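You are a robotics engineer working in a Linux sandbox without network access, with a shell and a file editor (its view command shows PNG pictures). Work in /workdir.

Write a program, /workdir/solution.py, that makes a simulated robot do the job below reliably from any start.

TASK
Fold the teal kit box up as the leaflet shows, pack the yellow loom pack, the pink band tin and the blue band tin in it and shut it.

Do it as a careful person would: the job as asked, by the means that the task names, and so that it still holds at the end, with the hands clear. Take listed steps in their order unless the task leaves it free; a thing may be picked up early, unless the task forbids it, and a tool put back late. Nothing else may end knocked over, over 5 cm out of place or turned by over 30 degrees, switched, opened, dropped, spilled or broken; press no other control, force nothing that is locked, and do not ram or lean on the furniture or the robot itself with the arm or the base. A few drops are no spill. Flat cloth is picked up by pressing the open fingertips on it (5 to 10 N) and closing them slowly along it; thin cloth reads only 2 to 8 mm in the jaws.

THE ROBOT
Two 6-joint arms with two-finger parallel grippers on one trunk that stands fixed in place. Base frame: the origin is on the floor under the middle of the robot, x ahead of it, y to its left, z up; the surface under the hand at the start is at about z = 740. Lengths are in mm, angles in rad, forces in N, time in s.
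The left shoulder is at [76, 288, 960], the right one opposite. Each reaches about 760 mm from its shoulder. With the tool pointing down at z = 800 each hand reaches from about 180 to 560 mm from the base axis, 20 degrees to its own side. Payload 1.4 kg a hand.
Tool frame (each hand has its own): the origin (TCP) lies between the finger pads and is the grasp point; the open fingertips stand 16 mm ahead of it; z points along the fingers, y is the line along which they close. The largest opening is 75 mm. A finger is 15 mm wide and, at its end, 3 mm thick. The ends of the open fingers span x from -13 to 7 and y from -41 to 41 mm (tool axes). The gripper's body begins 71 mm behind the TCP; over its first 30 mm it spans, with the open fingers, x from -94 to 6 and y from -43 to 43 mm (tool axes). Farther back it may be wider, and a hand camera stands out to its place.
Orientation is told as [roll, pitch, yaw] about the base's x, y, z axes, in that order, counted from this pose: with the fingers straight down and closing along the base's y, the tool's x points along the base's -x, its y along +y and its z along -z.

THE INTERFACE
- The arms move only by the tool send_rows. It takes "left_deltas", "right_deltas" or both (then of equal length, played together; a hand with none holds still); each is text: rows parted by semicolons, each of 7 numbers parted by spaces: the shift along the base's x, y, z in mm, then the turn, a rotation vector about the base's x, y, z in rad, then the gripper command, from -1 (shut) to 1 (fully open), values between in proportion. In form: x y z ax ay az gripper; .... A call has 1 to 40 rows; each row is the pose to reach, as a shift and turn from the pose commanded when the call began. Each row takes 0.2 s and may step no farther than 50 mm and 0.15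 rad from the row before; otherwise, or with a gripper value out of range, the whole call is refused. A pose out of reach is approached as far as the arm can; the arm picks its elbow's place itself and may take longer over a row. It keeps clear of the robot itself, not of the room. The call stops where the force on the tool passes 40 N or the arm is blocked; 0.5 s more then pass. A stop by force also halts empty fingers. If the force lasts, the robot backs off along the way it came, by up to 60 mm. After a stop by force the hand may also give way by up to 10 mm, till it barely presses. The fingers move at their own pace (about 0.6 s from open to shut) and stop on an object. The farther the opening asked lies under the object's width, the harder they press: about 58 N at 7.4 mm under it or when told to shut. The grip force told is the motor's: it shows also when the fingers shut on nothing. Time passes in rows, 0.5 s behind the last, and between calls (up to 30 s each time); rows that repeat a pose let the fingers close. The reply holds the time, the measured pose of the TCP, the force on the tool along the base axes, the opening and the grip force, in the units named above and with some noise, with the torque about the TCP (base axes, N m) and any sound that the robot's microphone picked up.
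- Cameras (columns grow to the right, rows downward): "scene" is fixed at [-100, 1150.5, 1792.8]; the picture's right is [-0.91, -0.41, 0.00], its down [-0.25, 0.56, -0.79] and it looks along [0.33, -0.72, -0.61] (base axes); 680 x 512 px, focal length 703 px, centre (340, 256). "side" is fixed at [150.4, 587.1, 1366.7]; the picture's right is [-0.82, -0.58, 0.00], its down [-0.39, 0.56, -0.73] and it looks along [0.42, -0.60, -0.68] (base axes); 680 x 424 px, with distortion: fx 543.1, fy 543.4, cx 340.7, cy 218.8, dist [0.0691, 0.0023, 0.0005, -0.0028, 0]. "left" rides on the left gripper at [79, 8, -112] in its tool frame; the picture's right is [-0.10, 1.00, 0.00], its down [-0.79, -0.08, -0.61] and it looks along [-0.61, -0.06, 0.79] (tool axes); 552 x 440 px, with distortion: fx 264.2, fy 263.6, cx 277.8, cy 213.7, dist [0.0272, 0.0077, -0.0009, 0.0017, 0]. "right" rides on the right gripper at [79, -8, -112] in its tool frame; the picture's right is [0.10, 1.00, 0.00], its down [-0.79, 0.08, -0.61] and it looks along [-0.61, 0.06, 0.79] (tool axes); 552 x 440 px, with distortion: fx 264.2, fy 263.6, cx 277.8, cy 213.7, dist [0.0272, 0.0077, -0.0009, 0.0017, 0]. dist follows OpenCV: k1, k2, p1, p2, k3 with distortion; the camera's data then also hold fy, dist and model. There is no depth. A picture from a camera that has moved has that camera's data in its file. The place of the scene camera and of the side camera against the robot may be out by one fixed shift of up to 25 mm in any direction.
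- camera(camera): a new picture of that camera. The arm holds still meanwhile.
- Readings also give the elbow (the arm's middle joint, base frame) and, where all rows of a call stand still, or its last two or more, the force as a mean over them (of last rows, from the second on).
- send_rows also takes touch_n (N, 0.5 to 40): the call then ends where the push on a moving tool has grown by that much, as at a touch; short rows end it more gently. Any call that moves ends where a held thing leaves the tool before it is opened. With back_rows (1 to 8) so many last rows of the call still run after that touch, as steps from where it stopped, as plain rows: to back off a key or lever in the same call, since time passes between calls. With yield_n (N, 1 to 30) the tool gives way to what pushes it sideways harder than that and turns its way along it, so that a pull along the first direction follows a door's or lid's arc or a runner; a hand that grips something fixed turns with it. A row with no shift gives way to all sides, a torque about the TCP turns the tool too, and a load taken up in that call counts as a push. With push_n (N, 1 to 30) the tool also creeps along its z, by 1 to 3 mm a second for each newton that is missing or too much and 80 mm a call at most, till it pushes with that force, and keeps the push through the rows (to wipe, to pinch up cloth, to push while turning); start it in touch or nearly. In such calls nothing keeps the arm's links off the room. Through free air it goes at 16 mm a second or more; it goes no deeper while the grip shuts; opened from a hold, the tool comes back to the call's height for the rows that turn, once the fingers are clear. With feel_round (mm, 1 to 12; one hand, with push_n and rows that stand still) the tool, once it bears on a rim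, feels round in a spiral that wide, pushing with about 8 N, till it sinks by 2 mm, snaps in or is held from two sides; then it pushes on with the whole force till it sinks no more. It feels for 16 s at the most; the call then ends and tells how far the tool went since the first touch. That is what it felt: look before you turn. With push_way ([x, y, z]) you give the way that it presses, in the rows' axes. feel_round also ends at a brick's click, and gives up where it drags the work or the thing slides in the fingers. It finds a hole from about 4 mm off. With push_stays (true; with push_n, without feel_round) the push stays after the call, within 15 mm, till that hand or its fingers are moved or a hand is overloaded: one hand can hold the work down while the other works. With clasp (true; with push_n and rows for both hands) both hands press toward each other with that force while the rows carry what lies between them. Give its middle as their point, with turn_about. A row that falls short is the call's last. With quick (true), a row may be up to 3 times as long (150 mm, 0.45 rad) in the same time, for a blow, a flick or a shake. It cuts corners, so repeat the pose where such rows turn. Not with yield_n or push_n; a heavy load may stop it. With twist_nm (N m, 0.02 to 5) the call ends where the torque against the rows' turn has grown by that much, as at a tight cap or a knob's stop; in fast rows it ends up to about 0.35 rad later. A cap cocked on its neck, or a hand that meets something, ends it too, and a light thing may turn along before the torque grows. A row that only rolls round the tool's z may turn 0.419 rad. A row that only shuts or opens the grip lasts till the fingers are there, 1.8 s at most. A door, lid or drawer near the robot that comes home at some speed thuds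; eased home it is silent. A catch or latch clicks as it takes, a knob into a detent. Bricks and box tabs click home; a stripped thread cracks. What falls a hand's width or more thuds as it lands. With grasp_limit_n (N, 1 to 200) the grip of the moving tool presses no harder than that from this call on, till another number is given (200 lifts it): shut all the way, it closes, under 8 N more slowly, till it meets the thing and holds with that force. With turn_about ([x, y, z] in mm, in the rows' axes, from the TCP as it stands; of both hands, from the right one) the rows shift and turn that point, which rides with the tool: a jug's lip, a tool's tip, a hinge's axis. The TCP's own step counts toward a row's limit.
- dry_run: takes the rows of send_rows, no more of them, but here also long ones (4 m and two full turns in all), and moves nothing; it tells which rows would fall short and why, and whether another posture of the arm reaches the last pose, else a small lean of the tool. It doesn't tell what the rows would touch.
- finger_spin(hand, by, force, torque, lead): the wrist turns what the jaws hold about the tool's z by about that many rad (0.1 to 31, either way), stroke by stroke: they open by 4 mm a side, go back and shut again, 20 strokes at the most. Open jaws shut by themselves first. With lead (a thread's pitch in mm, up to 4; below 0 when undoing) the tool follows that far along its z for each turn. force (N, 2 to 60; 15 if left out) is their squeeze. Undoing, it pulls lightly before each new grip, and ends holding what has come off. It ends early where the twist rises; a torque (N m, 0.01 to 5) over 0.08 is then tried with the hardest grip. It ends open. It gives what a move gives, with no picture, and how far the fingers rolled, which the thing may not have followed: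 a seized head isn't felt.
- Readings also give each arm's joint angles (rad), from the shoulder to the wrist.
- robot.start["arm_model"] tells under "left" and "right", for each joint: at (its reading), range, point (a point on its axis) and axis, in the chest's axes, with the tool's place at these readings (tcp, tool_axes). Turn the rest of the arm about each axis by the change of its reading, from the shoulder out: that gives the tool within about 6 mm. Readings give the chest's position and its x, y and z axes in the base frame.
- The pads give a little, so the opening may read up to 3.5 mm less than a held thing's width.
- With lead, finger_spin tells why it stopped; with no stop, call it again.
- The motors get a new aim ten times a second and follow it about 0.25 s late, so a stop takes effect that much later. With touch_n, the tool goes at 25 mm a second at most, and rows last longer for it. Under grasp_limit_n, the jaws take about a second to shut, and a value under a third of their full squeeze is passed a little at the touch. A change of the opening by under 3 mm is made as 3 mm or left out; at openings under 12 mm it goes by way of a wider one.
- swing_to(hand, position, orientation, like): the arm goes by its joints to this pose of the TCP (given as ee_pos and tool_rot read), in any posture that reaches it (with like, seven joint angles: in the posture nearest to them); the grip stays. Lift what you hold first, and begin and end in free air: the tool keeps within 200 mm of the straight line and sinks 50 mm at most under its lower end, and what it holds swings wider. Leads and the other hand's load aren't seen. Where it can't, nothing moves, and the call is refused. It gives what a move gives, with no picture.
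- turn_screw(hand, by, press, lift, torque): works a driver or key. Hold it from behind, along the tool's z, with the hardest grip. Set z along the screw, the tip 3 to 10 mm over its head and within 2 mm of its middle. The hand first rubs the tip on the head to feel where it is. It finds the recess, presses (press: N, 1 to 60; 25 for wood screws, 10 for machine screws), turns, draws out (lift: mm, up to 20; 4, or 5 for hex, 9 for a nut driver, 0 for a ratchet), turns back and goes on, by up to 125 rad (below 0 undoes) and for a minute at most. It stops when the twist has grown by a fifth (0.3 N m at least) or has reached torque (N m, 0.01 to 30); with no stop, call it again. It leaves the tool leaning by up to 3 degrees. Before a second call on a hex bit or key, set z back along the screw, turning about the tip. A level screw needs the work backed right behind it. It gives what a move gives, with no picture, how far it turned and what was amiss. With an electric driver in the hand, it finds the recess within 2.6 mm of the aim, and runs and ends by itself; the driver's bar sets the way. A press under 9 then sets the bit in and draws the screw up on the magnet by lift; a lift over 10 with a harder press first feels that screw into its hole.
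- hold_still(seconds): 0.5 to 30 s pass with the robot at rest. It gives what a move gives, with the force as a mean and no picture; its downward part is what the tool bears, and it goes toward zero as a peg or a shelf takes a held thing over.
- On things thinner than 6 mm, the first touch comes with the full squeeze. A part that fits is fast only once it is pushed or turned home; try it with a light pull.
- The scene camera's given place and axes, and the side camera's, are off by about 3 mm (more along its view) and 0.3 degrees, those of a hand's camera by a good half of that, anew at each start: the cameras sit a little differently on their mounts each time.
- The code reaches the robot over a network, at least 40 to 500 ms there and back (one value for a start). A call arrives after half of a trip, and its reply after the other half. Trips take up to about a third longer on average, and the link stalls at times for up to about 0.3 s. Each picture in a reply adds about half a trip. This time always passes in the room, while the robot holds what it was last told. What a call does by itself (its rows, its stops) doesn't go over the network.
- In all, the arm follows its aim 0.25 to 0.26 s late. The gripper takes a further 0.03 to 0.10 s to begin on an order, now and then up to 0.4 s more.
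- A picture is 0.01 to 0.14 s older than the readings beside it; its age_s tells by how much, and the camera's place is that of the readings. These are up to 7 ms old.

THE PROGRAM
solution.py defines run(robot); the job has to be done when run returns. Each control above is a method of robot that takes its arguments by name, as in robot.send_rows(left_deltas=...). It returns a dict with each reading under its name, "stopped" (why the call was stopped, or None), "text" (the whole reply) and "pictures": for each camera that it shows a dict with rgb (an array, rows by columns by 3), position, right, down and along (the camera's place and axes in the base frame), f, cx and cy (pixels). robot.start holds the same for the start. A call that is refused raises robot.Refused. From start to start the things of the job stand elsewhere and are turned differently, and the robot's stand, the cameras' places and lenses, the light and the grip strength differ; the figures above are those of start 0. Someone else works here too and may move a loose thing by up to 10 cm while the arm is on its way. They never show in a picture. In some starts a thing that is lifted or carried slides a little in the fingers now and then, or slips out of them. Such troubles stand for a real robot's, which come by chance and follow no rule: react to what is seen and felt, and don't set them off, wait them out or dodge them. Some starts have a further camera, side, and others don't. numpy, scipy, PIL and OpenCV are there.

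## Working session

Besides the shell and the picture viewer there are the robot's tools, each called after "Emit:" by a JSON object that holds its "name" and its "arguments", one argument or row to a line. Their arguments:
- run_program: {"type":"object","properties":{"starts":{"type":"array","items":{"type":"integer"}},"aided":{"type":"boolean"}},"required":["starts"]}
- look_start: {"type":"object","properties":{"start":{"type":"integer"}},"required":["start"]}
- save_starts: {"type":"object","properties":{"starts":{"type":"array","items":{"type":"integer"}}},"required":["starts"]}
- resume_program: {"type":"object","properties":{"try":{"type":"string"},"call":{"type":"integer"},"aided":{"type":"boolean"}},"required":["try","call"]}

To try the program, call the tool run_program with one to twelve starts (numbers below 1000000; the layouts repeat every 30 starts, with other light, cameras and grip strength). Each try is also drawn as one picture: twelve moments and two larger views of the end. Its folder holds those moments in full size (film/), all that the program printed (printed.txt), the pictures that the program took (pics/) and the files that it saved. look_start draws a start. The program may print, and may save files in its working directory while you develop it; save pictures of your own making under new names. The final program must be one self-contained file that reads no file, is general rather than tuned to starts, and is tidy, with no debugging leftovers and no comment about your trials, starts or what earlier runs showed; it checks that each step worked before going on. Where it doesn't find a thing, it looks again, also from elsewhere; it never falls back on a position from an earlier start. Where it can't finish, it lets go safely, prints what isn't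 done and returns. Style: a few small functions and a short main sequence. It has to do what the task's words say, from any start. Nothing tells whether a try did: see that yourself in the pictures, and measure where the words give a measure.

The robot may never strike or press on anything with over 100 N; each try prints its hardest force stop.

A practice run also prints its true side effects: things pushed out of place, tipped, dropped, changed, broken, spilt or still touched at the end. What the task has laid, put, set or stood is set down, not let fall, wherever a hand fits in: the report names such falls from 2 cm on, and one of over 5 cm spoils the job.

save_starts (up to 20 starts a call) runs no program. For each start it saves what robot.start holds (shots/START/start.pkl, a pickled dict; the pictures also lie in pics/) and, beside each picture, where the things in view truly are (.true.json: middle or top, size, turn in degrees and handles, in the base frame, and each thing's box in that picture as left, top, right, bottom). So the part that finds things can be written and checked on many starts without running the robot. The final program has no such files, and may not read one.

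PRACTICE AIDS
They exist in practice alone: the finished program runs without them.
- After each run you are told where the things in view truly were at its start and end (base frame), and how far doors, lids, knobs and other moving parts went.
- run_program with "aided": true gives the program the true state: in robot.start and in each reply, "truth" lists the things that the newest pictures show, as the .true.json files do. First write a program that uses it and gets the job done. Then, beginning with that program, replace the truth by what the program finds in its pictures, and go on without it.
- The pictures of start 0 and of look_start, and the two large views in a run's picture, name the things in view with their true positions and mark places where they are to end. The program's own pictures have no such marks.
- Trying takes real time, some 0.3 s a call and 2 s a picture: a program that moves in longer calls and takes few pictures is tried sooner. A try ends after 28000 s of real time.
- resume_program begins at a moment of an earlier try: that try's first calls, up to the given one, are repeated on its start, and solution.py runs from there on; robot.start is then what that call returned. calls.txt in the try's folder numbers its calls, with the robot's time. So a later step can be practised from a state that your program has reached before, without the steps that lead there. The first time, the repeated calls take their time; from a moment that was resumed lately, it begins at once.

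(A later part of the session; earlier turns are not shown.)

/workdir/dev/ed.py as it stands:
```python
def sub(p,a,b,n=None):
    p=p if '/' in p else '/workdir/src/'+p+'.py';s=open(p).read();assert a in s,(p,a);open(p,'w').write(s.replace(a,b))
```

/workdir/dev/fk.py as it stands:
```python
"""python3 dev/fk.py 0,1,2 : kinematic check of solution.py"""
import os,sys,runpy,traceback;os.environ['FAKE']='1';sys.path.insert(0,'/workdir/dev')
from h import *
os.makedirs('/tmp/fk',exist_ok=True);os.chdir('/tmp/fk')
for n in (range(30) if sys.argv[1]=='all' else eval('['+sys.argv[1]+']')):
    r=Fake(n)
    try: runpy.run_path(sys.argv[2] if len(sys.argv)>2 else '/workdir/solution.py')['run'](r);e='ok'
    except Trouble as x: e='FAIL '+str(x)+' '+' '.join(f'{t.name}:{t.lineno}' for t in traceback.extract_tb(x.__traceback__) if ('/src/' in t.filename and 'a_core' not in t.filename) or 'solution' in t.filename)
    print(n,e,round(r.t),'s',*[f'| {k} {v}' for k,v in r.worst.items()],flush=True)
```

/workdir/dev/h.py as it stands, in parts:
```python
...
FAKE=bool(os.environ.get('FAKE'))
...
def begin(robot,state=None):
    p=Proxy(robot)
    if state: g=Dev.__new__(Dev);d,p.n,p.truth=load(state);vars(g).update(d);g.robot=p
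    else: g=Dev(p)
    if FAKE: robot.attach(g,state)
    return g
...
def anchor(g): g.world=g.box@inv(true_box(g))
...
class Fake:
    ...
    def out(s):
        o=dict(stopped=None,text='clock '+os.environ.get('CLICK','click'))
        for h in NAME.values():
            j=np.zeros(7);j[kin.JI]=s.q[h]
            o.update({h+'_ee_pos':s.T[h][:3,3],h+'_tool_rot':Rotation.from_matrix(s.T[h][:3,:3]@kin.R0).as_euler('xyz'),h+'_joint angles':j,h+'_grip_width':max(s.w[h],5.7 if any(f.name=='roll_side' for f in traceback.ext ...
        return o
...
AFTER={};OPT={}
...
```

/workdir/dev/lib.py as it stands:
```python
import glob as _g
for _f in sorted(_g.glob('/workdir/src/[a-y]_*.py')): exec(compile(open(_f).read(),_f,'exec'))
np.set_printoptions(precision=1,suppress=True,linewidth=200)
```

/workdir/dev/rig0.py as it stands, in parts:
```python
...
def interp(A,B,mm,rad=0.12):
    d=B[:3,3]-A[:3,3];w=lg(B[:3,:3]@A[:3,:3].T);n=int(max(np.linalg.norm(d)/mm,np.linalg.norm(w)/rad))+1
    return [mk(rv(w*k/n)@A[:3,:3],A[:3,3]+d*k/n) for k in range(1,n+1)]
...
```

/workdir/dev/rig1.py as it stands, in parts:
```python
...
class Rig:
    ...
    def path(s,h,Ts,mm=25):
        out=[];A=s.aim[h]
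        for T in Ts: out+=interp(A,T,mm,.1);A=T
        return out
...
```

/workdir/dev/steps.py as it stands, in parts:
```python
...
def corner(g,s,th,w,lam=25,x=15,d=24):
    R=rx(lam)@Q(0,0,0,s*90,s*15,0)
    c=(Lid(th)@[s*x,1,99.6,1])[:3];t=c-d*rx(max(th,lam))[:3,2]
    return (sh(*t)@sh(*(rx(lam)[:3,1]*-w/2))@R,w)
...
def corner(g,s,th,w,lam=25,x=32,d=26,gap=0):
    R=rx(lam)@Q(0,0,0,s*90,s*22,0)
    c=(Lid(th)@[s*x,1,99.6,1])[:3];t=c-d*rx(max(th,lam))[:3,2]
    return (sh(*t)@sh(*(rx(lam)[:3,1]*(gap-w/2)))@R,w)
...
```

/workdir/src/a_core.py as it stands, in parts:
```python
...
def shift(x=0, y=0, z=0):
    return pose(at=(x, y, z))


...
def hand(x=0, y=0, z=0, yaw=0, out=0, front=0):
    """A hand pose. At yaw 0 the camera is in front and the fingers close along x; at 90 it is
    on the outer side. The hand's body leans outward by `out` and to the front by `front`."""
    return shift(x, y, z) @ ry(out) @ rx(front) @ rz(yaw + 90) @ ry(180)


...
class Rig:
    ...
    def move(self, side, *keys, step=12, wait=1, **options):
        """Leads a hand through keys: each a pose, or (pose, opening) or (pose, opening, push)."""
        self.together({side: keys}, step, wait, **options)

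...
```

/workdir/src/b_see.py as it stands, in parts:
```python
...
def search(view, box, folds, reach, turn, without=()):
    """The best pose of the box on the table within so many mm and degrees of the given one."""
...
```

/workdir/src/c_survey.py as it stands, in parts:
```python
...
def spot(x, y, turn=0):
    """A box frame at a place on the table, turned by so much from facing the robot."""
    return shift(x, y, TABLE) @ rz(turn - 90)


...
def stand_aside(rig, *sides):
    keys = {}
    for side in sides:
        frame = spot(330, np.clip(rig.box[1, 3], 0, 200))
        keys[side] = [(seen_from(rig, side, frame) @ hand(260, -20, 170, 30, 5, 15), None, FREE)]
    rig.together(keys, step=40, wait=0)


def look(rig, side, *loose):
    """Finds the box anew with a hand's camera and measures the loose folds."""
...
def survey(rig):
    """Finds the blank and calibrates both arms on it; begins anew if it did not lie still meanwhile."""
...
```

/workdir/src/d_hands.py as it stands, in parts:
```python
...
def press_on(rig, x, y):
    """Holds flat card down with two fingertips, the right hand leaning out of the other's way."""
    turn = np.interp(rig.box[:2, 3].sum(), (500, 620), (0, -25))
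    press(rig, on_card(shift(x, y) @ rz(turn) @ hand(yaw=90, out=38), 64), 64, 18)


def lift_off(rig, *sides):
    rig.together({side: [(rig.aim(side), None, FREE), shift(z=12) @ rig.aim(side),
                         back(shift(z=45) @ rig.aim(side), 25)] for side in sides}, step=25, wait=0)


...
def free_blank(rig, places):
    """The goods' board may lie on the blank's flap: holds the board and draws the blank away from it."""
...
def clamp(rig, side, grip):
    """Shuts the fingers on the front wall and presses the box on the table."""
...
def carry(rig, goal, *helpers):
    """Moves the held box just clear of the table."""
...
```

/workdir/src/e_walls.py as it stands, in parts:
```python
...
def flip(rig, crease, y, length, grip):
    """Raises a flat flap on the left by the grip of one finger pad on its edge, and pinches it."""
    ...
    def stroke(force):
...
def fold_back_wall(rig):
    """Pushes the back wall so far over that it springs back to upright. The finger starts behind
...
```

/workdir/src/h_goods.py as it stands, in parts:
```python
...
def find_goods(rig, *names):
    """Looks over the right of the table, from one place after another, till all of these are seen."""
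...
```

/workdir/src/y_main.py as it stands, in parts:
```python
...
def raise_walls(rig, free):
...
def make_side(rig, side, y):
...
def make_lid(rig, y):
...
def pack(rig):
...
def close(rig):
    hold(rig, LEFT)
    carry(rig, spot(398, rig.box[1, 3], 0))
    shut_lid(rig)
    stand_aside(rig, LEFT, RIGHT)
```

```bash
cd /workdir && python3 - <<'E'
import sys;sys.path.insert(0,'dev')
from ed import sub
sub('e_walls','''    """Raises a flat flap on the left by the grip of one finger pad on its edge, and pinches it."""
    turned = hand(out=4, front=6)
''','''    """Raises a flat flap on the left by the grip of one finger pad on its edge, and pinches it.
    The hand is turned so that the pad meets the edge with its lowest corner."""
    turned = hand(yaw=-12, out=4, front=3.5)
''')
sub('e_walls','''        rig.box = rig.box @ shift(np.clip(-3 - (rig.tip(LEFT) - pad(length, 0))[0, 3], -8, 8))
''','''        off = -3 - (rig.tip(LEFT) - pad(length, 0))[0, 3]
        rig.box = rig.box @ shift(off * (abs(off) < 9))
''')
sub('e_walls','for force in (10, 12, 14):','for force in (9, 11):')
sub('e_walls','stroke(force - 3)','stroke(force - 2)')
sub('e_walls','flip(rig, 77.2, 164, 41.3, grip)','flip(rig, 77.2, 168, 41.3, grip)')
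sub('e_walls','flip(rig, 83.3, -70, 46.5, grip)','flip(rig, 83.3, -69, 46.5, grip)')
sub('e_walls','hand(83.3, -77, 22, 0, 6, 12)','hand(83.3, -77, 22, 0, 6, 8)')
sub('e_walls','press_on(rig, 60, -10)','press_on(rig, 60, -5)')
sub('e_walls','''             hand(160, 85, 45, 0, 38, 17), wait=0)
    lift_off(rig, RIGHT)
''','''             hand(160, 85, 45, 0, 38, 17), wait=0)
    rig.move(LEFT, hand(190, 70, 70, 0, 35, 20), hand(*READY), step=25, wait=0)
    lift_off(rig, RIGHT)
''')
sub('e_walls','''    clamp(rig, LEFT, hand(50, -51, 33, 90, 38))
    lift_off(rig, RIGHT)
''','''    clamp(rig, LEFT, hand(50, -51, 33, 90, 38))
    lift_off(rig, RIGHT)
''')
sub('f_sides','''    sweep = [hand(x, y, z, 70, 36, front) for x, y, z, front in (
        (160, -60, 80, 8), (135, -97, 55, 0), (112, -95, 22, 0), (114, -55, 22, 4), (112, -36, 22, 8), (101, -22, 22, 12),
        (84, -15, 22, 12), (64, -17, 22, 12), (49, -25, 22, 10), (42, -35, 22, 8))]
    rig.move(side, (sweep[0], 0, FREE), *sweep[1:3], step=25, wait=0)
    rig.move(side, *sweep[3:-1], (sweep[-1], None, (0, -1.5, 0)), step=10, wait=2)
    rig.move(side, (hand(44, -20, 30, 70, 36, 12), None, FREE), hand(70, -15, 75, 70, 36, 12), step=15, wait=0)
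''','''    sweep = [hand(x, y, z, yaw, 36, front) for x, y, z, yaw, front in (
        (160, -60, 80, 70, 8), (135, -97, 55, 70, 0), (112, -95, 22, 70, 0), (114, -55, 22, 70, 4), (112, -36, 22, 70, 8),
        (101, -22, 22, 70, 12), (84, -15, 22, 72, 12), (64, -17, 22, 76, 12), (49, -25, 22, 80, 8), (42, -36, 22, 84, 5))]
    rig.move(side, (sweep[0], 0, FREE), *sweep[1:3], step=25, wait=0)
    rig.move(side, *sweep[3:-1], (sweep[-1], None, (-1, -2.5, 0)), step=10, wait=2)
    rig.move(side, (hand(44, -20, 30, 80, 36, 12), None, FREE), hand(70, -15, 75, 70, 36, 12), step=15, wait=0)
''')
sub('y_main','''        carry(rig, spot(390, max(y, 90), 0))
''','''        carry(rig, spot(390, max(y, 90), 0))
    look(rig, side)
''')
sub('y_main','''    fold_back_wall(rig)
''','''    fold_back_wall(rig)
''')
E
cat > solution.py <<'E'
import sys;sys.path.insert(0,'/workdir/dev')
from h import *
AFTER.update(free_blank='scene',bring='',start_back_wall='scene',start_front_wall='scene',fold_back_wall='scene',raise_front_wall='scene',fold_front_ear='scene',roll_side='scene',lock_side='scene',crease_wing='scene',fold_tuck='scene',shut_lid='scene',put='',take='')
OPT['truthfix']=1;lib.DEBUG=not FAKE
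@main
def run(robot):
    g=begin(robot)
    survey(g)
    if not FAKE: anchor(g)
    P=find_goods(g,*GOODS);g.free=max(p[1,3] for p in P.values());free_blank(g,P);stand_aside(g,RIGHT)
    raise_walls(g,g.free);y=np.clip(g.free+165,60,120);make_side(g,RIGHT,y);make_side(g,LEFT,y);make_lid(g,y);pack(g);close(g)
    look(g,LEFT,'lid')
E
(HIT=1 python3 dev/fk.py 0,5 > /tmp/f1.txt 2>&1 &  python3 dev/fk.py 14,20,21,27,29 > /tmp/f2.txt 2>&1; wait); cat /tmp/f1.txt /tmp/f2.txt | cut -c1-1500
```

```text
0 ok 570 s | fold_back_wall:96l l/llw/palm:-2 | fold_back_ear:11r r/rfe/palm:3 | roll_side:58r arms24 | fold_back_ear:11l l/lfe/palm:2 l/llw/palm:-8 | fold_back_ear:12l l/lfe/palm:3 l/llw/palm:1 | roll_side:58l arms24 | fold_tuck:46r r/tf/palm:-16 r/l/palm:-16 r/rlw/palm:-9 r/tf/motor:-5 r/l/motor:1 r/rlw/motor:2 r/rlw/rod:-2 | fold_tuck:47r r/l/palm:-16 r/tf/palm:-16 r/tf/motor:-8 r/rlw/palm:-9 r/tf/rod:4
5 ok 550 s | start_front_wall:81l joint1 | fold_back_wall:96l l/llw/palm:-2 | fold_back_ear:11r r/rfe/palm:3 | roll_side:58r arms24 | fold_back_ear:11l l/lfe/palm:2 l/llw/palm:-8 | fold_back_ear:12l l/lfe/palm:3 l/llw/palm:1 | roll_side:58l arms24 | fold_tuck:46r r/tf/palm:-16 r/l/palm:-16 r/rlw/palm:-9 r/tf/motor:-5 r/l/motor:1 r/rlw/motor:2 r/rlw/rod:-2 | fold_tuck:47r r/l/palm:-16 r/tf/palm:-16 r/tf/motor:-8 r/rlw/palm:-9 r/tf/rod:4
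14 ok 554 s | roll_side:58r arms24 | roll_side:58l arms24
20 ok 555 s | roll_side:58r arms24 | roll_side:58l arms24
21 ok 553 s | roll_side:58r arms24
27 ok 571 s | roll_side:58r arms24 | roll_side:58l arms24
29 ok 555 s | roll_side:58r arms24 | roll_side:58l arms24
```

```bash
cd /workdir && python3 - <<'E'
import sys;sys.path.insert(0,'dev')
from ed import sub
sub('e_walls','hand(83.3, -77, 22, 0, 6, 8)','hand(83.3, -77, 22, 0, 6, np.interp(rig.box[0, 3], (385, 415), (8, 14)))')
E
cat > dev/lg.py <<'E'
"""python3 dev/lg.py run [start] [pattern] : condensed logs"""
import sys,glob,re
for d in sorted(glob.glob(f'/workdir/runs/{sys.argv[1]}_start'+(sys.argv[2] if len(sys.argv)>2 and sys.argv[2]!='-' else '*'))):
    print('==',d.split('_')[-1]);out=[]
    for l in open(d+'/log.txt'):
        if l.startswith('Traceback'): break
        if len(sys.argv)>3 and not re.search(sys.argv[3],l): continue
        l=re.sub(r' (tilt 0|[lr](wt=9[45]|iw=8[45]|ow=(89|90)|[fb]e=(89|90))|fw=(89|90))(?= |$)','',l.strip());l=re.sub(r'\[ *(-?\d+)\. +(-?\d+)\. +-?0\.\]',r'\1,\2',l).replace('-0','0').replace('box ','').replace(' {}','').replace("'",'')
        out.append(l)
    print(' | '.join(out))
E
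python3 dev/fk.py 5
```

```text
5 ok 550 s | roll_side:58r arms24 | roll_side:58l arms24
```

Emit:
{"name": "run_program", "arguments": {
  "starts": [20,27,35,44,30,36,41,59],
  "aided": true
}}

```text
start 20: the program ran to its end; ended at 353 s after 269 calls; force stops 0; side effects: kit box front is still touched; kit box right side is still touched; kit box right inner is still touched; picture: runs/105_start20/film.png
truly, at the start (base frame, mm): teal kit box middle [298.0, 108.0, 741.0], turned -56.0 degrees; yellow loom pack middle [430.0, -170.0, 758.0], turned -65.0 degrees; teal kit box inside top [301.0, 110.0, 742.0], turned -56.0 degrees; pink band tin middle [294.0, -234.0, 757.0], turned -65.0 degrees; blue band tin middle [362.0, -202.0, 757.0], turned -65.0 degrees; teal kit box front wall middle [235.0, 65.0, 741.0], turned to 0.0 degrees (shut 90.0, open 0.0); teal kit box right front ear middle [295.0, -21.0, 741.0], turned to -0.0 degrees (shut 90.0, open 0.0); teal kit box right outer wall middle [360.0, 16.0, 741.0], turned to -0.0 degrees (shut 90.0, open 0.0); party goods board middle [362.0, -202.0, 744.0], turned -65.0 degrees; teal kit box right wall top middle [375.0, -7.0, 741.0], turned to -0.0 degrees (shut 90.0, open 0.0); teal kit box right inner wall middle [390.0, -29.0, 741.0], turned to -0.0 degrees (shut 90.0, open 0.0); teal kit box back wall middle [361.0, 150.0, 741.0], turned to -0.0 degrees (shut 90.0, open 0.0); teal kit box left front ear middle [177.0, 153.0, 741.0], turned to -0.0 degrees (shut 90.0, open 0.0); teal kit box right back ear middle [418.0, 62.0, 741.0], turned to 0.0 degrees (shut 90.0, open 0.0); teal kit box left outer wall middle [236.0, 200.0, 741.0], turned to -0.0 degrees (shut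 90.0, open 0.0); teal kit box left wall top middle [220.0, 222.0, 741.0], turned to -0.0 degrees (shut 90.0, open 0.0)
truly, at the end (base frame, mm): teal kit box middle [388.0, 107.0, 741.0], turned -84.0 degrees; yellow loom pack middle [430.0, -170.0, 758.0], turned -65.0 degrees; teal kit box inside top [392.0, 108.0, 742.0], turned -84.0 degrees; pink band tin middle [294.0, -234.0, 757.0], turned -65.0 degrees; blue band tin middle [362.0, -202.0, 757.0], turned -65.0 degrees; teal kit box right inner wall middle [396.0, 27.0, 766.0], turned to 84.9 degrees (shut 90.0, open 0.0); teal kit box right outer wall middle [397.0, 22.0, 766.0], turned to 90.5 degrees (shut 90.0, open 0.0); teal kit box right wall top middle [397.0, 25.0, 791.0], turned to 95.7 degrees (shut 90.0, open 0.0); teal kit box right front ear middle [367.0, 21.0, 765.0], turned to 89.9 degrees (shut 90.0, open 0.0); teal kit box right back ear middle [427.0, 27.0, 766.0], turned to 90.0 degrees (shut 90.0, open 0.0); teal kit box left front ear middle [339.0, 205.0, 765.0], turned to 33.6 degrees (shut 90.0, open 0.0); teal kit box front wall middle [337.0, 102.0, 766.0], turned to 89.0 degrees (shut 90.0, open 0.0); teal kit box left outer wall middle [377.0, 218.0, 741.0], turned to 0.9 degrees (shut 90.0, open 0.0); teal kit box right lid wing middle [455.0, 18.0, 842.0], turned to -0.4 degrees (shut 90.0, open 0.0); teal kit box back wall middle [440.0, 112.0, 766.0], turned to 87.0 degrees (shut 90.0, open 0.0); teal kit box left wall top middle [375.0, 245.0, 742.0], turned to 0.7 degrees (shut 90.0, open 0.0)
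truly, parts that move: teal kit box front wall turns from 90 (shut) to 0 (open) degrees: 0 at the start, 0 to 89 on the way, 89 at the end; teal kit box right front ear turns from 90 (shut) to 0 (open) degrees: -0 at the start, -0 to 172 on the way, 89.9 at the end; teal kit box right outer wall turns from 90 (shut) to 0 (open) degrees: -0 at the start, -0 to 90.5 on the way, 90.5 at the end; teal kit box right wall top turns from 90 (shut) to 0 (open) degrees: -0 at the start, -0.4 to 100.1 on the way, 95.7 at the end; teal kit box right inner wall turns from 90 (shut) to 0 (open) degrees: -0 at the start, -0 to 103.5 on the way, 84.9 at the end; teal kit box back wall turns from 90 (shut) to 0 (open) degrees: -0 at the start, -0 to 159.7 on the way, 87 at the end; teal kit box left front ear turns from 90 (shut) to 0 (open) degrees: -0 at the start, -0 to 84.8 on the way, 33.6 at the end; teal kit box right back ear turns from 90 (shut) to 0 (open) degrees: 0 at the start, -52.5 to 171.2 on the way, 90 at the end
Trouble a move would fall short run:11 make_side:23 roll_side:58

start 27: the program ran to its end; ended at 405 s after 328 calls; force stops 1, the hardest at 40 N; side effects: kit box front is still touched; kit box left side is still touched; kit box left inner is still touched; kit box left dust is still touched; picture: runs/105_start27/film.png
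truly, at the start (base frame, mm): teal kit box middle [404.0, 126.0, 741.0], turned -92.0 degrees; yellow loom pack middle [371.0, -232.0, 758.0], turned 163.0 degrees; teal kit box inside top [408.0, 126.0, 742.0], turned -92.0 degrees; pink band tin middle [414.0, -88.0, 759.0], turned 163.0 degrees; blue band tin middle [393.0, -160.0, 759.0], turned 163.0 degrees; party goods board middle [393.0, -160.0, 745.0], turned 163.0 degrees; teal kit box front wall middle [328.0, 129.0, 741.0], turned to 0.0 degrees (shut 90.0, open 0.0); teal kit box right front ear middle [325.0, 24.0, 741.0], turned to -0.0 degrees (shut 90.0, open 0.0); teal kit box right inner wall middle [397.0, -38.0, 741.0], turned to -0.1 degrees (shut 90.0, open 0.0); teal kit box left front ear middle [334.0, 235.0, 741.0], turned to -0.0 degrees (shut 90.0, open 0.0); teal kit box right wall top middle [398.0, -12.0, 741.0], turned to -0.1 degrees (shut 90.0, open 0.0); teal kit box right outer wall middle [399.0, 16.0, 741.0], turned to 0.0 degrees (shut 90.0, open 0.0); teal kit box left outer wall middle [408.0, 237.0, 741.0], turned to -0.0 degrees (shut 90.0, open 0.0); teal kit box back wall middle [480.0, 123.0, 741.0], turned to -0.0 degrees (shut 90.0, open 0.0); teal kit box left wall top middle [409.0, 265.0, 741.0], turned to 0.0 degrees (shut 90.0, open 0.0); teal kit box right back ear middle [474.0, 18.0, 741.0], turned to -0.0 degrees (shut 90.0, open 0.0)
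truly, at the end (base frame, mm): teal kit box middle [393.0, 89.0, 742.0], turned -90.0 degrees; yellow loom pack middle [373.0, -230.0, 758.0], turned 162.0 degrees; teal kit box inside top [397.0, 89.0, 743.0], turned -90.0 degrees; pink band tin middle [420.0, -88.0, 757.0], turned 162.0 degrees; blue band tin middle [396.0, -158.0, 757.0], turned 162.0 degrees; teal kit box left inner wall middle [393.0, 170.0, 769.0], turned to 105.0 degrees (shut 90.0, open 0.0); teal kit box left outer wall middle [393.0, 175.0, 767.0], turned to 89.6 degrees (shut 90.0, open 0.0); teal kit box left wall top middle [393.0, 173.0, 793.0], turned to 75.4 degrees (shut 90.0, open 0.0); teal kit box left front ear middle [364.0, 173.0, 765.0], turned to 89.5 degrees (shut 90.0, open 0.0); teal kit box right front ear middle [363.0, 6.0, 765.0], turned to 89.4 degrees (shut 90.0, open 0.0); teal kit box left back ear middle [423.0, 173.0, 766.0], turned to 89.4 degrees (shut 90.0, open 0.0); teal kit box right wall top middle [392.0, 5.0, 792.0], turned to 91.9 degrees (shut 90.0, open 0.0); teal kit box right inner wall middle [392.0, 8.0, 767.0], turned to 87.3 degrees (shut 90.0, open 0.0); teal kit box right outer wall middle [392.0, 3.0, 767.0], turned to 89.4 degrees (shut 90.0, open 0.0); teal kit box front wall middle [342.0, 89.0, 767.0], turned to 90.3 degrees (shut 90.0, open 0.0); teal kit box right back ear middle [422.0, 5.0, 766.0], turned to 89.4 degrees (shut 90.0, open 0.0)
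truly, parts that move: teal kit box front wall turns from 90 (shut) to 0 (open) degrees: 0 at the start, 0 to 90.3 on the way, 90.3 at the end; teal kit box right front ear turns from 90 (shut) to 0 (open) degrees: -0 at the start, -0 to 172 on the way, 89.4 at the end; teal kit box right inner wall turns from 90 (shut) to 0 (open) degrees: -0.1 at the start, -0.1 to 105 on the way, 87.3 at the end; teal kit box left front ear turns from 90 (shut) to 0 (open) degrees: -0 at the start, -0 to 172 on the way, 89.5 at the end; teal kit box right wall top turns from 90 (shut) to 0 (open) degrees: -0.1 at the start, -0.3 to 93.5 on the way, 91.9 at the end; teal kit box right outer wall turns from 90 (shut) to 0 (open) degrees: 0 at the start, 0 to 90.5 on the way, 89.4 at the end; teal kit box left outer wall turns from 90 (shut) to 0 (open) degrees: -0 at the start, -0 to 89.8 on the way, 89.6 at the end; teal kit box back wall turns from 90 (shut) to 0 (open) degrees: -0 at the start, -0.1 to 156.6 on the way, 88.1 at the end
Trouble the move was stopped: stopped in row 5 (right hand): the force on the tool passed its limit at 40 N (the readings are from after the stop); the commanded pose is now the measured one run:11 make_side:23 roll_side:49

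start 35: the program ran to its end; ended at 641 s after 448 calls; force stops 0; side effects: kit loom broken; picture: runs/105_start35/film.png
truly, at the start (base frame, mm): teal kit box middle [448.0, 177.0, 741.0], turned -78.0 degrees; yellow loom pack middle [628.0, -120.0, 758.0], turned -20.0 degrees; teal kit box inside top [452.0, 178.0, 742.0], turned -78.0 degrees; pink band tin middle [577.0, -261.0, 757.0], turned -20.0 degrees; blue band tin middle [602.0, -190.0, 757.0], turned -20.0 degrees; teal kit box front wall middle [374.0, 162.0, 741.0], turned to 0.0 degrees (shut 90.0, open 0.0); teal kit box left front ear middle [354.0, 265.0, 741.0], turned to -0.0 degrees (shut 90.0, open 0.0); teal kit box right front ear middle [396.0, 59.0, 741.0], turned to -0.0 degrees (shut 90.0, open 0.0); teal kit box left outer wall middle [426.0, 286.0, 741.0], turned to -0.0 degrees (shut 90.0, open 0.0); teal kit box right outer wall middle [470.0, 68.0, 741.0], turned to -0.0 degrees (shut 90.0, open 0.0); teal kit box left wall top middle [420.0, 312.0, 741.0], turned to -0.0 degrees (shut 90.0, open 0.0); teal kit box right wall top middle [475.0, 41.0, 741.0], turned to -0.0 degrees (shut 90.0, open 0.0); teal kit box left inner wall middle [415.0, 339.0, 741.0], turned to -0.0 degrees (shut 90.0, open 0.0); teal kit box right inner wall middle [481.0, 15.0, 741.0], turned to -0.0 degrees (shut 90.0, open 0.0); teal kit box back wall middle [522.0, 192.0, 741.0], turned to -0.0 degrees (shut 90.0, open 0.0); teal kit box left back ear middle [500.0, 295.0, 741.0], turned to 0.0 degrees (shut 90.0, open 0.0)
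truly, at the end (base frame, mm): teal kit box middle [396.0, 60.0, 741.0], turned -90.0 degrees; yellow loom pack middle [387.0, 60.0, 752.0], turned 0.0 degrees; teal kit box inside top [400.0, 60.0, 742.0], turned -90.0 degrees; blue band tin middle [393.0, 8.0, 751.0], turned 70.0 degrees; teal kit box left wall top middle [396.0, 144.0, 791.0], turned to 95.0 degrees (shut 90.0, open 0.0); teal kit box left lid wing middle [395.0, 138.0, 771.0], turned to 89.5 degrees (shut 90.0, open 0.0); teal kit box left front ear middle [367.0, 144.0, 765.0], turned to 89.4 degrees (shut 90.0, open 0.0); teal kit box left inner wall middle [396.0, 141.0, 766.0], turned to 84.2 degrees (shut 90.0, open 0.0); teal kit box left outer wall middle [396.0, 146.0, 766.0], turned to 89.5 degrees (shut 90.0, open 0.0); teal kit box lid middle [396.0, 60.0, 789.0], turned to 91.1 degrees (shut 90.0, open 0.0); teal kit box left back ear middle [425.0, 143.0, 764.0], turned to 89.5 degrees (shut 90.0, open 0.0); teal kit box front wall middle [344.0, 60.0, 766.0], turned to 89.2 degrees (shut 90.0, open 0.0); teal kit box tuck flap middle [346.0, 60.0, 765.0], turned to 88.4 degrees (shut 90.0, open 0.0); teal kit box back wall middle [446.0, 60.0, 766.0], turned to 91.2 degrees (shut 90.0, open 0.0); teal kit box right wall top middle [395.0, -24.0, 791.0], turned to 94.5 degrees (shut 90.0, open 0.0); teal kit box right lid wing middle [394.0, -17.0, 771.0], turned to 92.1 degrees (shut 90.0, open 0.0)
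truly, parts that move: teal kit box front wall turns from 90 (shut) to 0 (open) degrees: 0 at the start, 0 to 90.7 on the way, 89.2 at the end; teal kit box left front ear turns from 90 (shut) to 0 (open) degrees: -0 at the start, -0.1 to 172 on the way, 89.4 at the end; teal kit box right front ear turns from 90 (shut) to 0 (open) degrees: -0 at the start, -0 to 172 on the way, 89.4 at the end; teal kit box left outer wall turns from 90 (shut) to 0 (open) degrees: -0 at the start, -0 to 90.5 on the way, 89.5 at the end; teal kit box right outer wall turns from 90 (shut) to 0 (open) degrees: -0 at the start, -0 to 90.5 on the way, 89.5 at the end; teal kit box left wall top turns from 90 (shut) to 0 (open) degrees: -0 at the start, -0 to 100.5 on the way, 95 at the end; teal kit box right wall top turns from 90 (shut) to 0 (open) degrees: -0 at the start, -0.4 to 100.5 on the way, 94.5 at the end; teal kit box left inner wall turns from 90 (shut) to 0 (open) degrees: -0 at the start, -0 to 104.1 on the way, 84.2 at the end
finished

start 44: the program ran to its end; ended at 221 s after 205 calls; force stops 1, the hardest at 47 N; side effects: none; picture: runs/105_start44/film.png
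truly, at the start (base frame, mm): teal kit box middle [350.0, 238.0, 741.0], turned -121.0 degrees; yellow loom pack middle [446.0, -214.0, 758.0], turned -146.0 degrees; teal kit box inside top [354.0, 236.0, 742.0], turned -121.0 degrees; pink band tin middle [362.0, -90.0, 757.0], turned -146.0 degrees; blue band tin middle [404.0, -152.0, 757.0], turned -146.0 degrees; teal kit box right front ear middle [233.0, 185.0, 741.0], turned to -0.0 degrees (shut 90.0, open 0.0); teal kit box right outer wall middle [294.0, 142.0, 741.0], turned to -0.0 degrees (shut 90.0, open 0.0); teal kit box right wall top middle [280.0, 119.0, 741.0], turned to -0.0 degrees (shut 90.0, open 0.0); teal kit box right inner wall middle [266.0, 96.0, 741.0], turned to -0.0 degrees (shut 90.0, open 0.0); teal kit box front wall middle [285.0, 276.0, 741.0], turned to 0.0 degrees (shut 90.0, open 0.0); teal kit box right back ear middle [361.0, 109.0, 741.0], turned to 0.0 degrees (shut 90.0, open 0.0); teal kit box back wall middle [416.0, 199.0, 741.0], turned to -0.0 degrees (shut 90.0, open 0.0); teal kit box right lid wing middle [433.0, 78.0, 741.0], turned to 0.0 degrees (shut 90.0, open 0.0); teal kit box left front ear middle [340.0, 366.0, 741.0], turned to -0.0 degrees (shut 90.0, open 0.0); teal kit box left outer wall middle [407.0, 333.0, 741.0], turned to -0.0 degrees (shut 90.0, open 0.0); teal kit box lid middle [480.0, 161.0, 741.0], turned to -0.0 degrees (shut 90.0, open 0.0)
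truly, at the end (base frame, mm): teal kit box middle [386.0, 180.0, 741.0], turned -81.0 degrees; yellow loom pack middle [446.0, -214.0, 758.0], turned -146.0 degrees; teal kit box inside top [390.0, 181.0, 742.0], turned -81.0 degrees; pink band tin middle [362.0, -90.0, 757.0], turned -146.0 degrees; blue band tin middle [404.0, -152.0, 757.0], turned -146.0 degrees; teal kit box right outer wall middle [404.0, 70.0, 741.0], turned to 0.0 degrees (shut 90.0, open 0.0); teal kit box tuck flap middle [441.0, 189.0, 913.0], turned to 0.1 degrees (shut 90.0, open 0.0); teal kit box left lid wing middle [413.0, 278.0, 843.0], turned to 35.9 degrees (shut 90.0, open 0.0); teal kit box back wall middle [437.0, 188.0, 766.0], turned to 88.9 degrees (shut 90.0, open 0.0); teal kit box right back ear middle [462.0, 87.0, 764.0], turned to -24.3 degrees (shut 90.0, open 0.0); teal kit box right wall top middle [408.0, 43.0, 741.0], turned to -0.4 degrees (shut 90.0, open 0.0); teal kit box front wall middle [313.0, 168.0, 750.0], turned to 20.2 degrees (shut 90.0, open 0.0); teal kit box right front ear middle [331.0, 64.0, 750.0], turned to 1.4 degrees (shut 90.0, open 0.0); teal kit box lid middle [439.0, 188.0, 841.0], turned to -0.7 degrees (shut 90.0, open 0.0); teal kit box right lid wing middle [454.0, 94.0, 843.0], turned to 0.1 degrees (shut 90.0, open 0.0); teal kit box right inner wall middle [412.0, 17.0, 741.0], turned to 0.4 degrees (shut 90.0, open 0.0)
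truly, parts that move: teal kit box right front ear turns from 90 (shut) to 0 (open) degrees: -0 at the start, -0 to 1.4 on the way, 1.4 at the end; teal kit box right outer wall turns from 90 (shut) to 0 (open) degrees: -0 at the start, -0 to 2.2 on the way, 0 at the end; teal kit box right wall top turns from 90 (shut) to 0 (open) degrees: -0 at the start, -0.4 to 0.4 on the way, -0.4 at the end; teal kit box right inner wall turns from 90 (shut) to 0 (open) degrees: -0 at the start, -0 to 0.5 on the way, 0.4 at the end; teal kit box front wall turns from 90 (shut) to 0 (open) degrees: 0 at the start, 0 to 46.4 on the way, 20.2 at the end; teal kit box right back ear turns from 90 (shut) to 0 (open) degrees: 0 at the start, -48.6 to 0.1 on the way, -24.3 at the end; teal kit box back wall turns from 90 (shut) to 0 (open) degrees: -0 at the start, -0 to 159.1 on the way, 88.9 at the end; teal kit box right lid wing turns from 90 (shut) to 0 (open) degrees: 0 at the start, 0 to 0.1 on the way, 0.1 at the end
Trouble the move was stopped: stopped in row 12 (right hand): the force on the tool passed its limit at 47 N (the readings are from after the stop) (forearm on the other arm); the commanded pose is now the measured one run:11 raise_walls:13 raise_front_wall:117

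start 30: the program ran to its end; ended at 164 s after 117 calls; force stops 0; side effects: none; picture: runs/105_start30/film.png
truly, at the start (base frame, mm): teal kit box middle [397.0, 58.0, 741.0], turned -69.0 degrees; yellow loom pack middle [430.0, -267.0, 759.0], turned -157.0 degrees; teal kit box inside top [401.0, 59.0, 742.0], turned -69.0 degrees; pink band tin middle [371.0, -130.0, 759.0], turned -157.0 degrees; blue band tin middle [401.0, -199.0, 759.0], turned -157.0 degrees; teal kit box front wall middle [326.0, 31.0, 741.0], turned to 0.0 degrees (shut 90.0, open 0.0); teal kit box left front ear middle [290.0, 129.0, 741.0], turned to 0.0 degrees (shut 90.0, open 0.0); teal kit box left outer wall middle [357.0, 161.0, 741.0], turned to -0.0 degrees (shut 90.0, open 0.0); teal kit box left wall top middle [347.0, 187.0, 741.0], turned to 0.0 degrees (shut 90.0, open 0.0); teal kit box left inner wall middle [338.0, 212.0, 741.0], turned to 0.0 degrees (shut 90.0, open 0.0); teal kit box back wall middle [468.0, 85.0, 741.0], turned to -0.1 degrees (shut 90.0, open 0.0); teal kit box left back ear middle [429.0, 183.0, 741.0], turned to 0.0 degrees (shut 90.0, open 0.0); teal kit box right front ear middle [365.0, -67.0, 741.0], turned to -0.1 degrees (shut 90.0, open 0.0); party goods board middle [401.0, -198.0, 745.0], turned -157.0 degrees; teal kit box right outer wall middle [437.0, -46.0, 741.0], turned to -0.1 degrees (shut 90.0, open 0.0); teal kit box right wall top middle [446.0, -71.0, 741.0], turned to -0.0 degrees (shut 90.0, open 0.0)
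truly, at the end (base frame, mm): teal kit box middle [377.0, 158.0, 741.0], turned -75.0 degrees; yellow loom pack middle [431.0, -267.0, 758.0], turned -157.0 degrees; teal kit box inside top [381.0, 159.0, 742.0], turned -75.0 degrees; pink band tin middle [371.0, -129.0, 757.0], turned -157.0 degrees; blue band tin middle [401.0, -198.0, 757.0], turned -157.0 degrees; party goods board middle [401.0, -198.0, 744.0], turned -157.0 degrees; teal kit box left outer wall middle [348.0, 265.0, 741.0], turned to -0.0 degrees (shut 90.0, open 0.0); teal kit box left wall top middle [341.0, 291.0, 741.0], turned to 0.1 degrees (shut 90.0, open 0.0); teal kit box left front ear middle [277.0, 240.0, 741.0], turned to 0.0 degrees (shut 90.0, open 0.0); teal kit box left inner wall middle [334.0, 317.0, 741.0], turned to 0.1 degrees (shut 90.0, open 0.0); teal kit box left back ear middle [421.0, 279.0, 741.0], turned to 0.0 degrees (shut 90.0, open 0.0); teal kit box front wall middle [304.0, 138.0, 741.0], turned to 0.0 degrees (shut 90.0, open 0.0); teal kit box back wall middle [450.0, 178.0, 741.0], turned to -0.0 degrees (shut 90.0, open 0.0); teal kit box left lid wing middle [499.0, 290.0, 741.0], turned to 0.0 degrees (shut 90.0, open 0.0); teal kit box right inner wall middle [420.0, -1.0, 741.0], turned to -0.0 degrees (shut 90.0, open 0.0); teal kit box lid middle [522.0, 197.0, 741.0], turned to 0.0 degrees (shut 90.0, open 0.0)
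truly, parts that move: teal kit box front wall turns from 90 (shut) to 0 (open) degrees: 0 at the start, -0.1 to 0 on the way, 0 at the end; teal kit box left front ear turns from 90 (shut) to 0 (open) degrees: 0 at the start, 0 to 0 on the way, 0 at the end; teal kit box left outer wall turns from 90 (shut) to 0 (open) degrees: -0 at the start, -0.1 to 0.2 on the way, -0 at the end; teal kit box left wall top turns from 90 (shut) to 0 (open) degrees: 0 at the start, -0.2 to 0.7 on the way, 0.1 at the end; teal kit box left inner wall turns from 90 (shut) to 0 (open) degrees: 0 at the start, -0.2 to 0.3 on the way, 0.1 at the end; teal kit box back wall turns from 90 (shut) to 0 (open) degrees: -0.1 at the start, -0.1 to -0 on the way, -0 at the end; teal kit box left back ear turns from 90 (shut) to 0 (open) degrees: 0 at the start, 0 to 0 on the way, 0 at the end; teal kit box right front ear turns from 90 (shut) to 0 (open) degrees: -0.1 at the start, -0.1 to 0.2 on the way, 0.2 at the end
Trouble the flat box did not come free of the board run:10 free_blank:70

start 36: the program ran to its end; ended at 195 s after 126 calls; force stops 0; side effects: none; picture: runs/105_start36/film.png
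truly, at the start (base frame, mm): teal kit box middle [297.0, 91.0, 741.0], turned -100.0 degrees; yellow loom pack middle [249.0, -148.0, 760.0], turned 22.0 degrees; teal kit box inside top [301.0, 90.0, 742.0], turned -100.0 degrees; pink band tin middle [305.0, -287.0, 758.0], turned 22.0 degrees; blue band tin middle [277.0, -218.0, 759.0], turned 22.0 degrees; teal kit box back wall middle [372.0, 78.0, 741.0], turned to 0.0 degrees (shut 90.0, open 0.0); teal kit box front wall middle [222.0, 104.0, 741.0], turned to -0.0 degrees (shut 90.0, open 0.0); teal kit box left back ear middle [388.0, 182.0, 741.0], turned to -0.0 degrees (shut 90.0, open 0.0); teal kit box left outer wall middle [316.0, 200.0, 741.0], turned to -0.0 degrees (shut 90.0, open 0.0); teal kit box right back ear middle [353.0, -25.0, 741.0], turned to 0.0 degrees (shut 90.0, open 0.0); teal kit box right outer wall middle [278.0, -18.0, 741.0], turned to 0.1 degrees (shut 90.0, open 0.0); teal kit box lid middle [446.0, 66.0, 741.0], turned to -0.0 degrees (shut 90.0, open 0.0); teal kit box left wall top middle [320.0, 227.0, 741.0], turned to 0.0 degrees (shut 90.0, open 0.0); teal kit box right wall top middle [274.0, -45.0, 741.0], turned to -0.1 degrees (shut 90.0, open 0.0); teal kit box left front ear middle [241.0, 207.0, 741.0], turned to -0.0 degrees (shut 90.0, open 0.0); teal kit box right front ear middle [206.0, -1.0, 741.0], turned to 0.0 degrees (shut 90.0, open 0.0)
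truly, at the end (base frame, mm): teal kit box middle [299.0, 106.0, 741.0], turned -99.0 degrees; yellow loom pack middle [253.0, -145.0, 760.0], turned 21.0 degrees; teal kit box inside top [303.0, 105.0, 742.0], turned -99.0 degrees; pink band tin middle [306.0, -285.0, 758.0], turned 21.0 degrees; blue band tin middle [280.0, -215.0, 758.0], turned 21.0 degrees; party goods board middle [280.0, -215.0, 745.0], turned 21.0 degrees; teal kit box right inner wall middle [273.0, -57.0, 741.0], turned to -0.0 degrees (shut 90.0, open 0.0); teal kit box left outer wall middle [316.0, 216.0, 741.0], turned to 0.0 degrees (shut 90.0, open 0.0); teal kit box left wall top middle [320.0, 243.0, 741.0], turned to -0.2 degrees (shut 90.0, open 0.0); teal kit box left inner wall middle [324.0, 269.0, 741.0], turned to 0.2 degrees (shut 90.0, open 0.0); teal kit box left back ear middle [388.0, 199.0, 741.0], turned to 0.0 degrees (shut 90.0, open 0.0); teal kit box right wall top middle [277.0, -31.0, 741.0], turned to -0.1 degrees (shut 90.0, open 0.0); teal kit box left front ear middle [241.0, 221.0, 741.0], turned to -0.0 degrees (shut 90.0, open 0.0); teal kit box right back ear middle [356.0, -10.0, 741.0], turned to 0.0 degrees (shut 90.0, open 0.0); teal kit box right outer wall middle [282.0, -4.0, 741.0], turned to 0.0 degrees (shut 90.0, open 0.0); teal kit box back wall middle [374.0, 94.0, 741.0], turned to 0.0 degrees (shut 90.0, open 0.0)
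truly, parts that move: teal kit box back wall turns from 90 (shut) to 0 (open) degrees: 0 at the start, 0 to 0.1 on the way, 0 at the end; teal kit box front wall turns from 90 (shut) to 0 (open) degrees: -0 at the start, -0 to -0 on the way, -0 at the end; teal kit box left back ear turns from 90 (shut) to 0 (open) degrees: -0 at the start, -0 to -0 on the way, 0 at the end; teal kit box left outer wall turns from 90 (shut) to 0 (open) degrees: -0 at the start, -0 to -0 on the way, 0 at the end; teal kit box right back ear turns from 90 (shut) to 0 (open) degrees: 0 at the start, 0 to 0 on the way, 0 at the end; teal kit box right outer wall turns from 90 (shut) to 0 (open) degrees: 0.1 at the start, 0 to 0.1 on the way, 0 at the end; teal kit box lid turns from 90 (shut) to 0 (open) degrees: -0 at the start, -0 to -0 on the way, -0 at the end; teal kit box left wall top turns from 90 (shut) to 0 (open) degrees: 0 at the start, -0.5 to 0 on the way, -0.2 at the end
Trouble the flat box did not come free of the board run:10 free_blank:70

start 41: the program ran to its end; ended at 144 s after 117 calls; force stops 0; side effects: none; picture: runs/105_start41/film.png
truly, at the start (base frame, mm): teal kit box middle [436.0, 145.0, 741.0], turned -78.0 degrees; yellow loom pack middle [426.0, -85.0, 760.0], turned 16.0 degrees; teal kit box inside top [440.0, 145.0, 742.0], turned -78.0 degrees; pink band tin middle [467.0, -229.0, 758.0], turned 16.0 degrees; blue band tin middle [447.0, -157.0, 759.0], turned 16.0 degrees; party goods board middle [447.0, -157.0, 745.0], turned 16.0 degrees; teal kit box front wall middle [362.0, 128.0, 741.0], turned to 0.0 degrees (shut 90.0, open 0.0); teal kit box right front ear middle [385.0, 26.0, 741.0], turned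 to -0.0 degrees (shut 90.0, open 0.0); teal kit box right inner wall middle [471.0, -17.0, 741.0], turned to -0.0 degrees (shut 90.0, open 0.0); teal kit box left front ear middle [340.0, 232.0, 741.0], turned to -0.0 degrees (shut 90.0, open 0.0); teal kit box right wall top middle [465.0, 9.0, 741.0], turned to -0.1 degrees (shut 90.0, open 0.0); teal kit box right outer wall middle [459.0, 36.0, 741.0], turned to 0.0 degrees (shut 90.0, open 0.0); teal kit box left outer wall middle [412.0, 253.0, 741.0], turned to -0.0 degrees (shut 90.0, open 0.0); teal kit box left wall top middle [406.0, 280.0, 741.0], turned to -0.0 degrees (shut 90.0, open 0.0); teal kit box left inner wall middle [400.0, 306.0, 741.0], turned to -0.0 degrees (shut 90.0, open 0.0); teal kit box back wall middle [510.0, 161.0, 741.0], turned to -0.0 degrees (shut 90.0, open 0.0)
truly, at the end (base frame, mm): teal kit box middle [442.0, 208.0, 741.0], turned -78.0 degrees; yellow loom pack middle [427.0, -85.0, 758.0], turned 16.0 degrees; teal kit box inside top [446.0, 209.0, 742.0], turned -78.0 degrees; pink band tin middle [483.0, -203.0, 757.0], turned 19.0 degrees; blue band tin middle [447.0, -157.0, 757.0], turned 16.0 degrees; party goods board middle [447.0, -157.0, 744.0], turned 16.0 degrees; teal kit box left front ear middle [347.0, 295.0, 741.0], turned to 0.0 degrees (shut 90.0, open 0.0); teal kit box left outer wall middle [419.0, 316.0, 741.0], turned to -0.0 degrees (shut 90.0, open 0.0); teal kit box left wall top middle [413.0, 343.0, 741.0], turned to 0.3 degrees (shut 90.0, open 0.0); teal kit box front wall middle [368.0, 192.0, 741.0], turned to 0.0 degrees (shut 90.0, open 0.0); teal kit box left inner wall middle [408.0, 369.0, 741.0], turned to 0.2 degrees (shut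 90.0, open 0.0); teal kit box left back ear middle [493.0, 326.0, 741.0], turned to 0.0 degrees (shut 90.0, open 0.0); teal kit box back wall middle [517.0, 224.0, 741.0], turned to -0.0 degrees (shut 90.0, open 0.0); teal kit box right inner wall middle [477.0, 47.0, 741.0], turned to -0.0 degrees (shut 90.0, open 0.0); teal kit box right front ear middle [391.0, 89.0, 741.0], turned to 0.0 degrees (shut 90.0, open 0.0); teal kit box right wall top middle [471.0, 73.0, 741.0], turned to -0.0 degrees (shut 90.0, open 0.0)
truly, parts that move: teal kit box front wall turns from 90 (shut) to 0 (open) degrees: 0 at the start, 0 to 0 on the way, 0 at the end; teal kit box right front ear turns from 90 (shut) to 0 (open) degrees: -0 at the start, -0 to -0 on the way, 0 at the end; teal kit box right inner wall turns from 90 (shut) to 0 (open) degrees: -0 at the start, -0 to 0.1 on the way, -0 at the end; teal kit box left front ear turns from 90 (shut) to 0 (open) degrees: -0 at the start, -0 to -0 on the way, 0 at the end; teal kit box right wall top turns from 90 (shut) to 0 (open) degrees: -0.1 at the start, -0.1 to -0 on the way, -0 at the end; teal kit box right outer wall turns from 90 (shut) to 0 (open) degrees: 0 at the start, 0 to 0 on the way, -0 at the end; teal kit box left outer wall turns from 90 (shut) to 0 (open) degrees: -0 at the start, -0 to -0 on the way, -0 at the end; teal kit box left wall top turns from 90 (shut) to 0 (open) degrees: -0 at the start, -0.2 to 0.4 on the way, 0.3 at the end
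Trouble the flat box did not come free of the board run:10 free_blank:70

start 59: the program ran to its end; ended at 356 s after 244 calls; force stops 1, the hardest at 40 N; side effects: kit box front is still touched; picture: runs/105_start59/film.png
truly, at the start (base frame, mm): teal kit box middle [345.0, 20.0, 741.0], turned -99.0 degrees; yellow loom pack middle [407.0, -291.0, 758.0], turned -46.0 degrees; teal kit box inside top [349.0, 19.0, 742.0], turned -99.0 degrees; pink band tin middle [300.0, -395.0, 757.0], turned -46.0 degrees; blue band tin middle [353.0, -343.0, 757.0], turned -46.0 degrees; teal kit box front wall middle [270.0, 32.0, 741.0], turned to 0.0 degrees (shut 90.0, open 0.0); teal kit box right front ear middle [255.0, -72.0, 741.0], turned to -0.0 degrees (shut 90.0, open 0.0); teal kit box right outer wall middle [327.0, -90.0, 741.0], turned to -0.0 degrees (shut 90.0, open 0.0); teal kit box right wall top middle [323.0, -117.0, 741.0], turned to -0.0 degrees (shut 90.0, open 0.0); teal kit box right inner wall middle [319.0, -143.0, 741.0], turned to -0.0 degrees (shut 90.0, open 0.0); teal kit box left front ear middle [288.0, 136.0, 741.0], turned to -0.0 degrees (shut 90.0, open 0.0); teal kit box back wall middle [420.0, 8.0, 741.0], turned to -0.0 degrees (shut 90.0, open 0.0); teal kit box right back ear middle [402.0, -96.0, 741.0], turned to 0.0 degrees (shut 90.0, open 0.0); teal kit box left outer wall middle [362.0, 130.0, 741.0], turned to -0.0 degrees (shut 90.0, open 0.0); party goods board middle [353.0, -343.0, 744.0], turned -46.0 degrees; teal kit box left wall top middle [366.0, 157.0, 741.0], turned to -0.0 degrees (shut 90.0, open 0.0)
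truly, at the end (base frame, mm): teal kit box middle [381.0, 78.0, 750.0], turned -84.0 degrees; yellow loom pack middle [407.0, -291.0, 758.0], turned -46.0 degrees; teal kit box inside top [385.0, 79.0, 751.0], turned -84.0 degrees; blue band tin middle [353.0, -343.0, 757.0], turned -46.0 degrees; teal kit box right inner wall middle [399.0, -85.0, 762.0], turned to 0.3 degrees (shut 90.0, open 0.0); teal kit box left front ear middle [332.0, 177.0, 767.0], turned to 34.8 degrees (shut 90.0, open 0.0); teal kit box front wall middle [330.0, 75.0, 776.0], turned to 87.5 degrees (shut 90.0, open 0.0); teal kit box right wall top middle [396.0, -59.0, 760.0], turned to 0.6 degrees (shut 90.0, open 0.0); teal kit box left outer wall middle [370.0, 189.0, 743.0], turned to 3.3 degrees (shut 90.0, open 0.0); teal kit box right outer wall middle [393.0, -32.0, 758.0], turned to 0.0 degrees (shut 90.0, open 0.0); teal kit box left wall top middle [367.0, 216.0, 742.0], turned to 0.6 degrees (shut 90.0, open 0.0); teal kit box left lid wing middle [421.0, 183.0, 843.0], turned to 36.0 degrees (shut 90.0, open 0.0); teal kit box back wall middle [434.0, 86.0, 773.0], turned to 86.4 degrees (shut 90.0, open 0.0); teal kit box left back ear middle [432.0, 189.0, 763.0], turned to -25.1 degrees (shut 90.0, open 0.0); teal kit box left inner wall middle [364.0, 242.0, 742.0], turned to 0.4 degrees (shut 90.0, open 0.0); teal kit box lid middle [442.0, 92.0, 847.0], turned to -1.3 degrees (shut 90.0, open 0.0)
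truly, parts that move: teal kit box front wall turns from 90 (shut) to 0 (open) degrees: 0 at the start, 0 to 89.8 on the way, 87.5 at the end; teal kit box right front ear turns from 90 (shut) to 0 (open) degrees: -0 at the start, -0 to 172 on the way, 93.1 at the end; teal kit box right outer wall turns from 90 (shut) to 0 (open) degrees: -0 at the start, -0 to 2.2 on the way, 0 at the end; teal kit box right wall top turns from 90 (shut) to 0 (open) degrees: -0 at the start, -0.4 to 1.3 on the way, 0.6 at the end; teal kit box right inner wall turns from 90 (shut) to 0 (open) degrees: -0 at the start, -0 to 1.2 on the way, 0.3 at the end; teal kit box left front ear turns from 90 (shut) to 0 (open) degrees: -0 at the start, -0 to 87.2 on the way, 34.8 at the end; teal kit box back wall turns from 90 (shut) to 0 (open) degrees: -0 at the start, -0 to 159.1 on the way, 86.4 at the end; teal kit box right back ear turns from 90 (shut) to 0 (open) degrees: 0 at the start, -50.4 to 172 on the way, 93.1 at the end
Trouble the move was stopped: stopped in row 3 (right hand): the force on the tool passed its limit at 40 N (the readings are from after the stop); the commanded pose is now the measured one run:11 make_side:23 roll_side:43
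```

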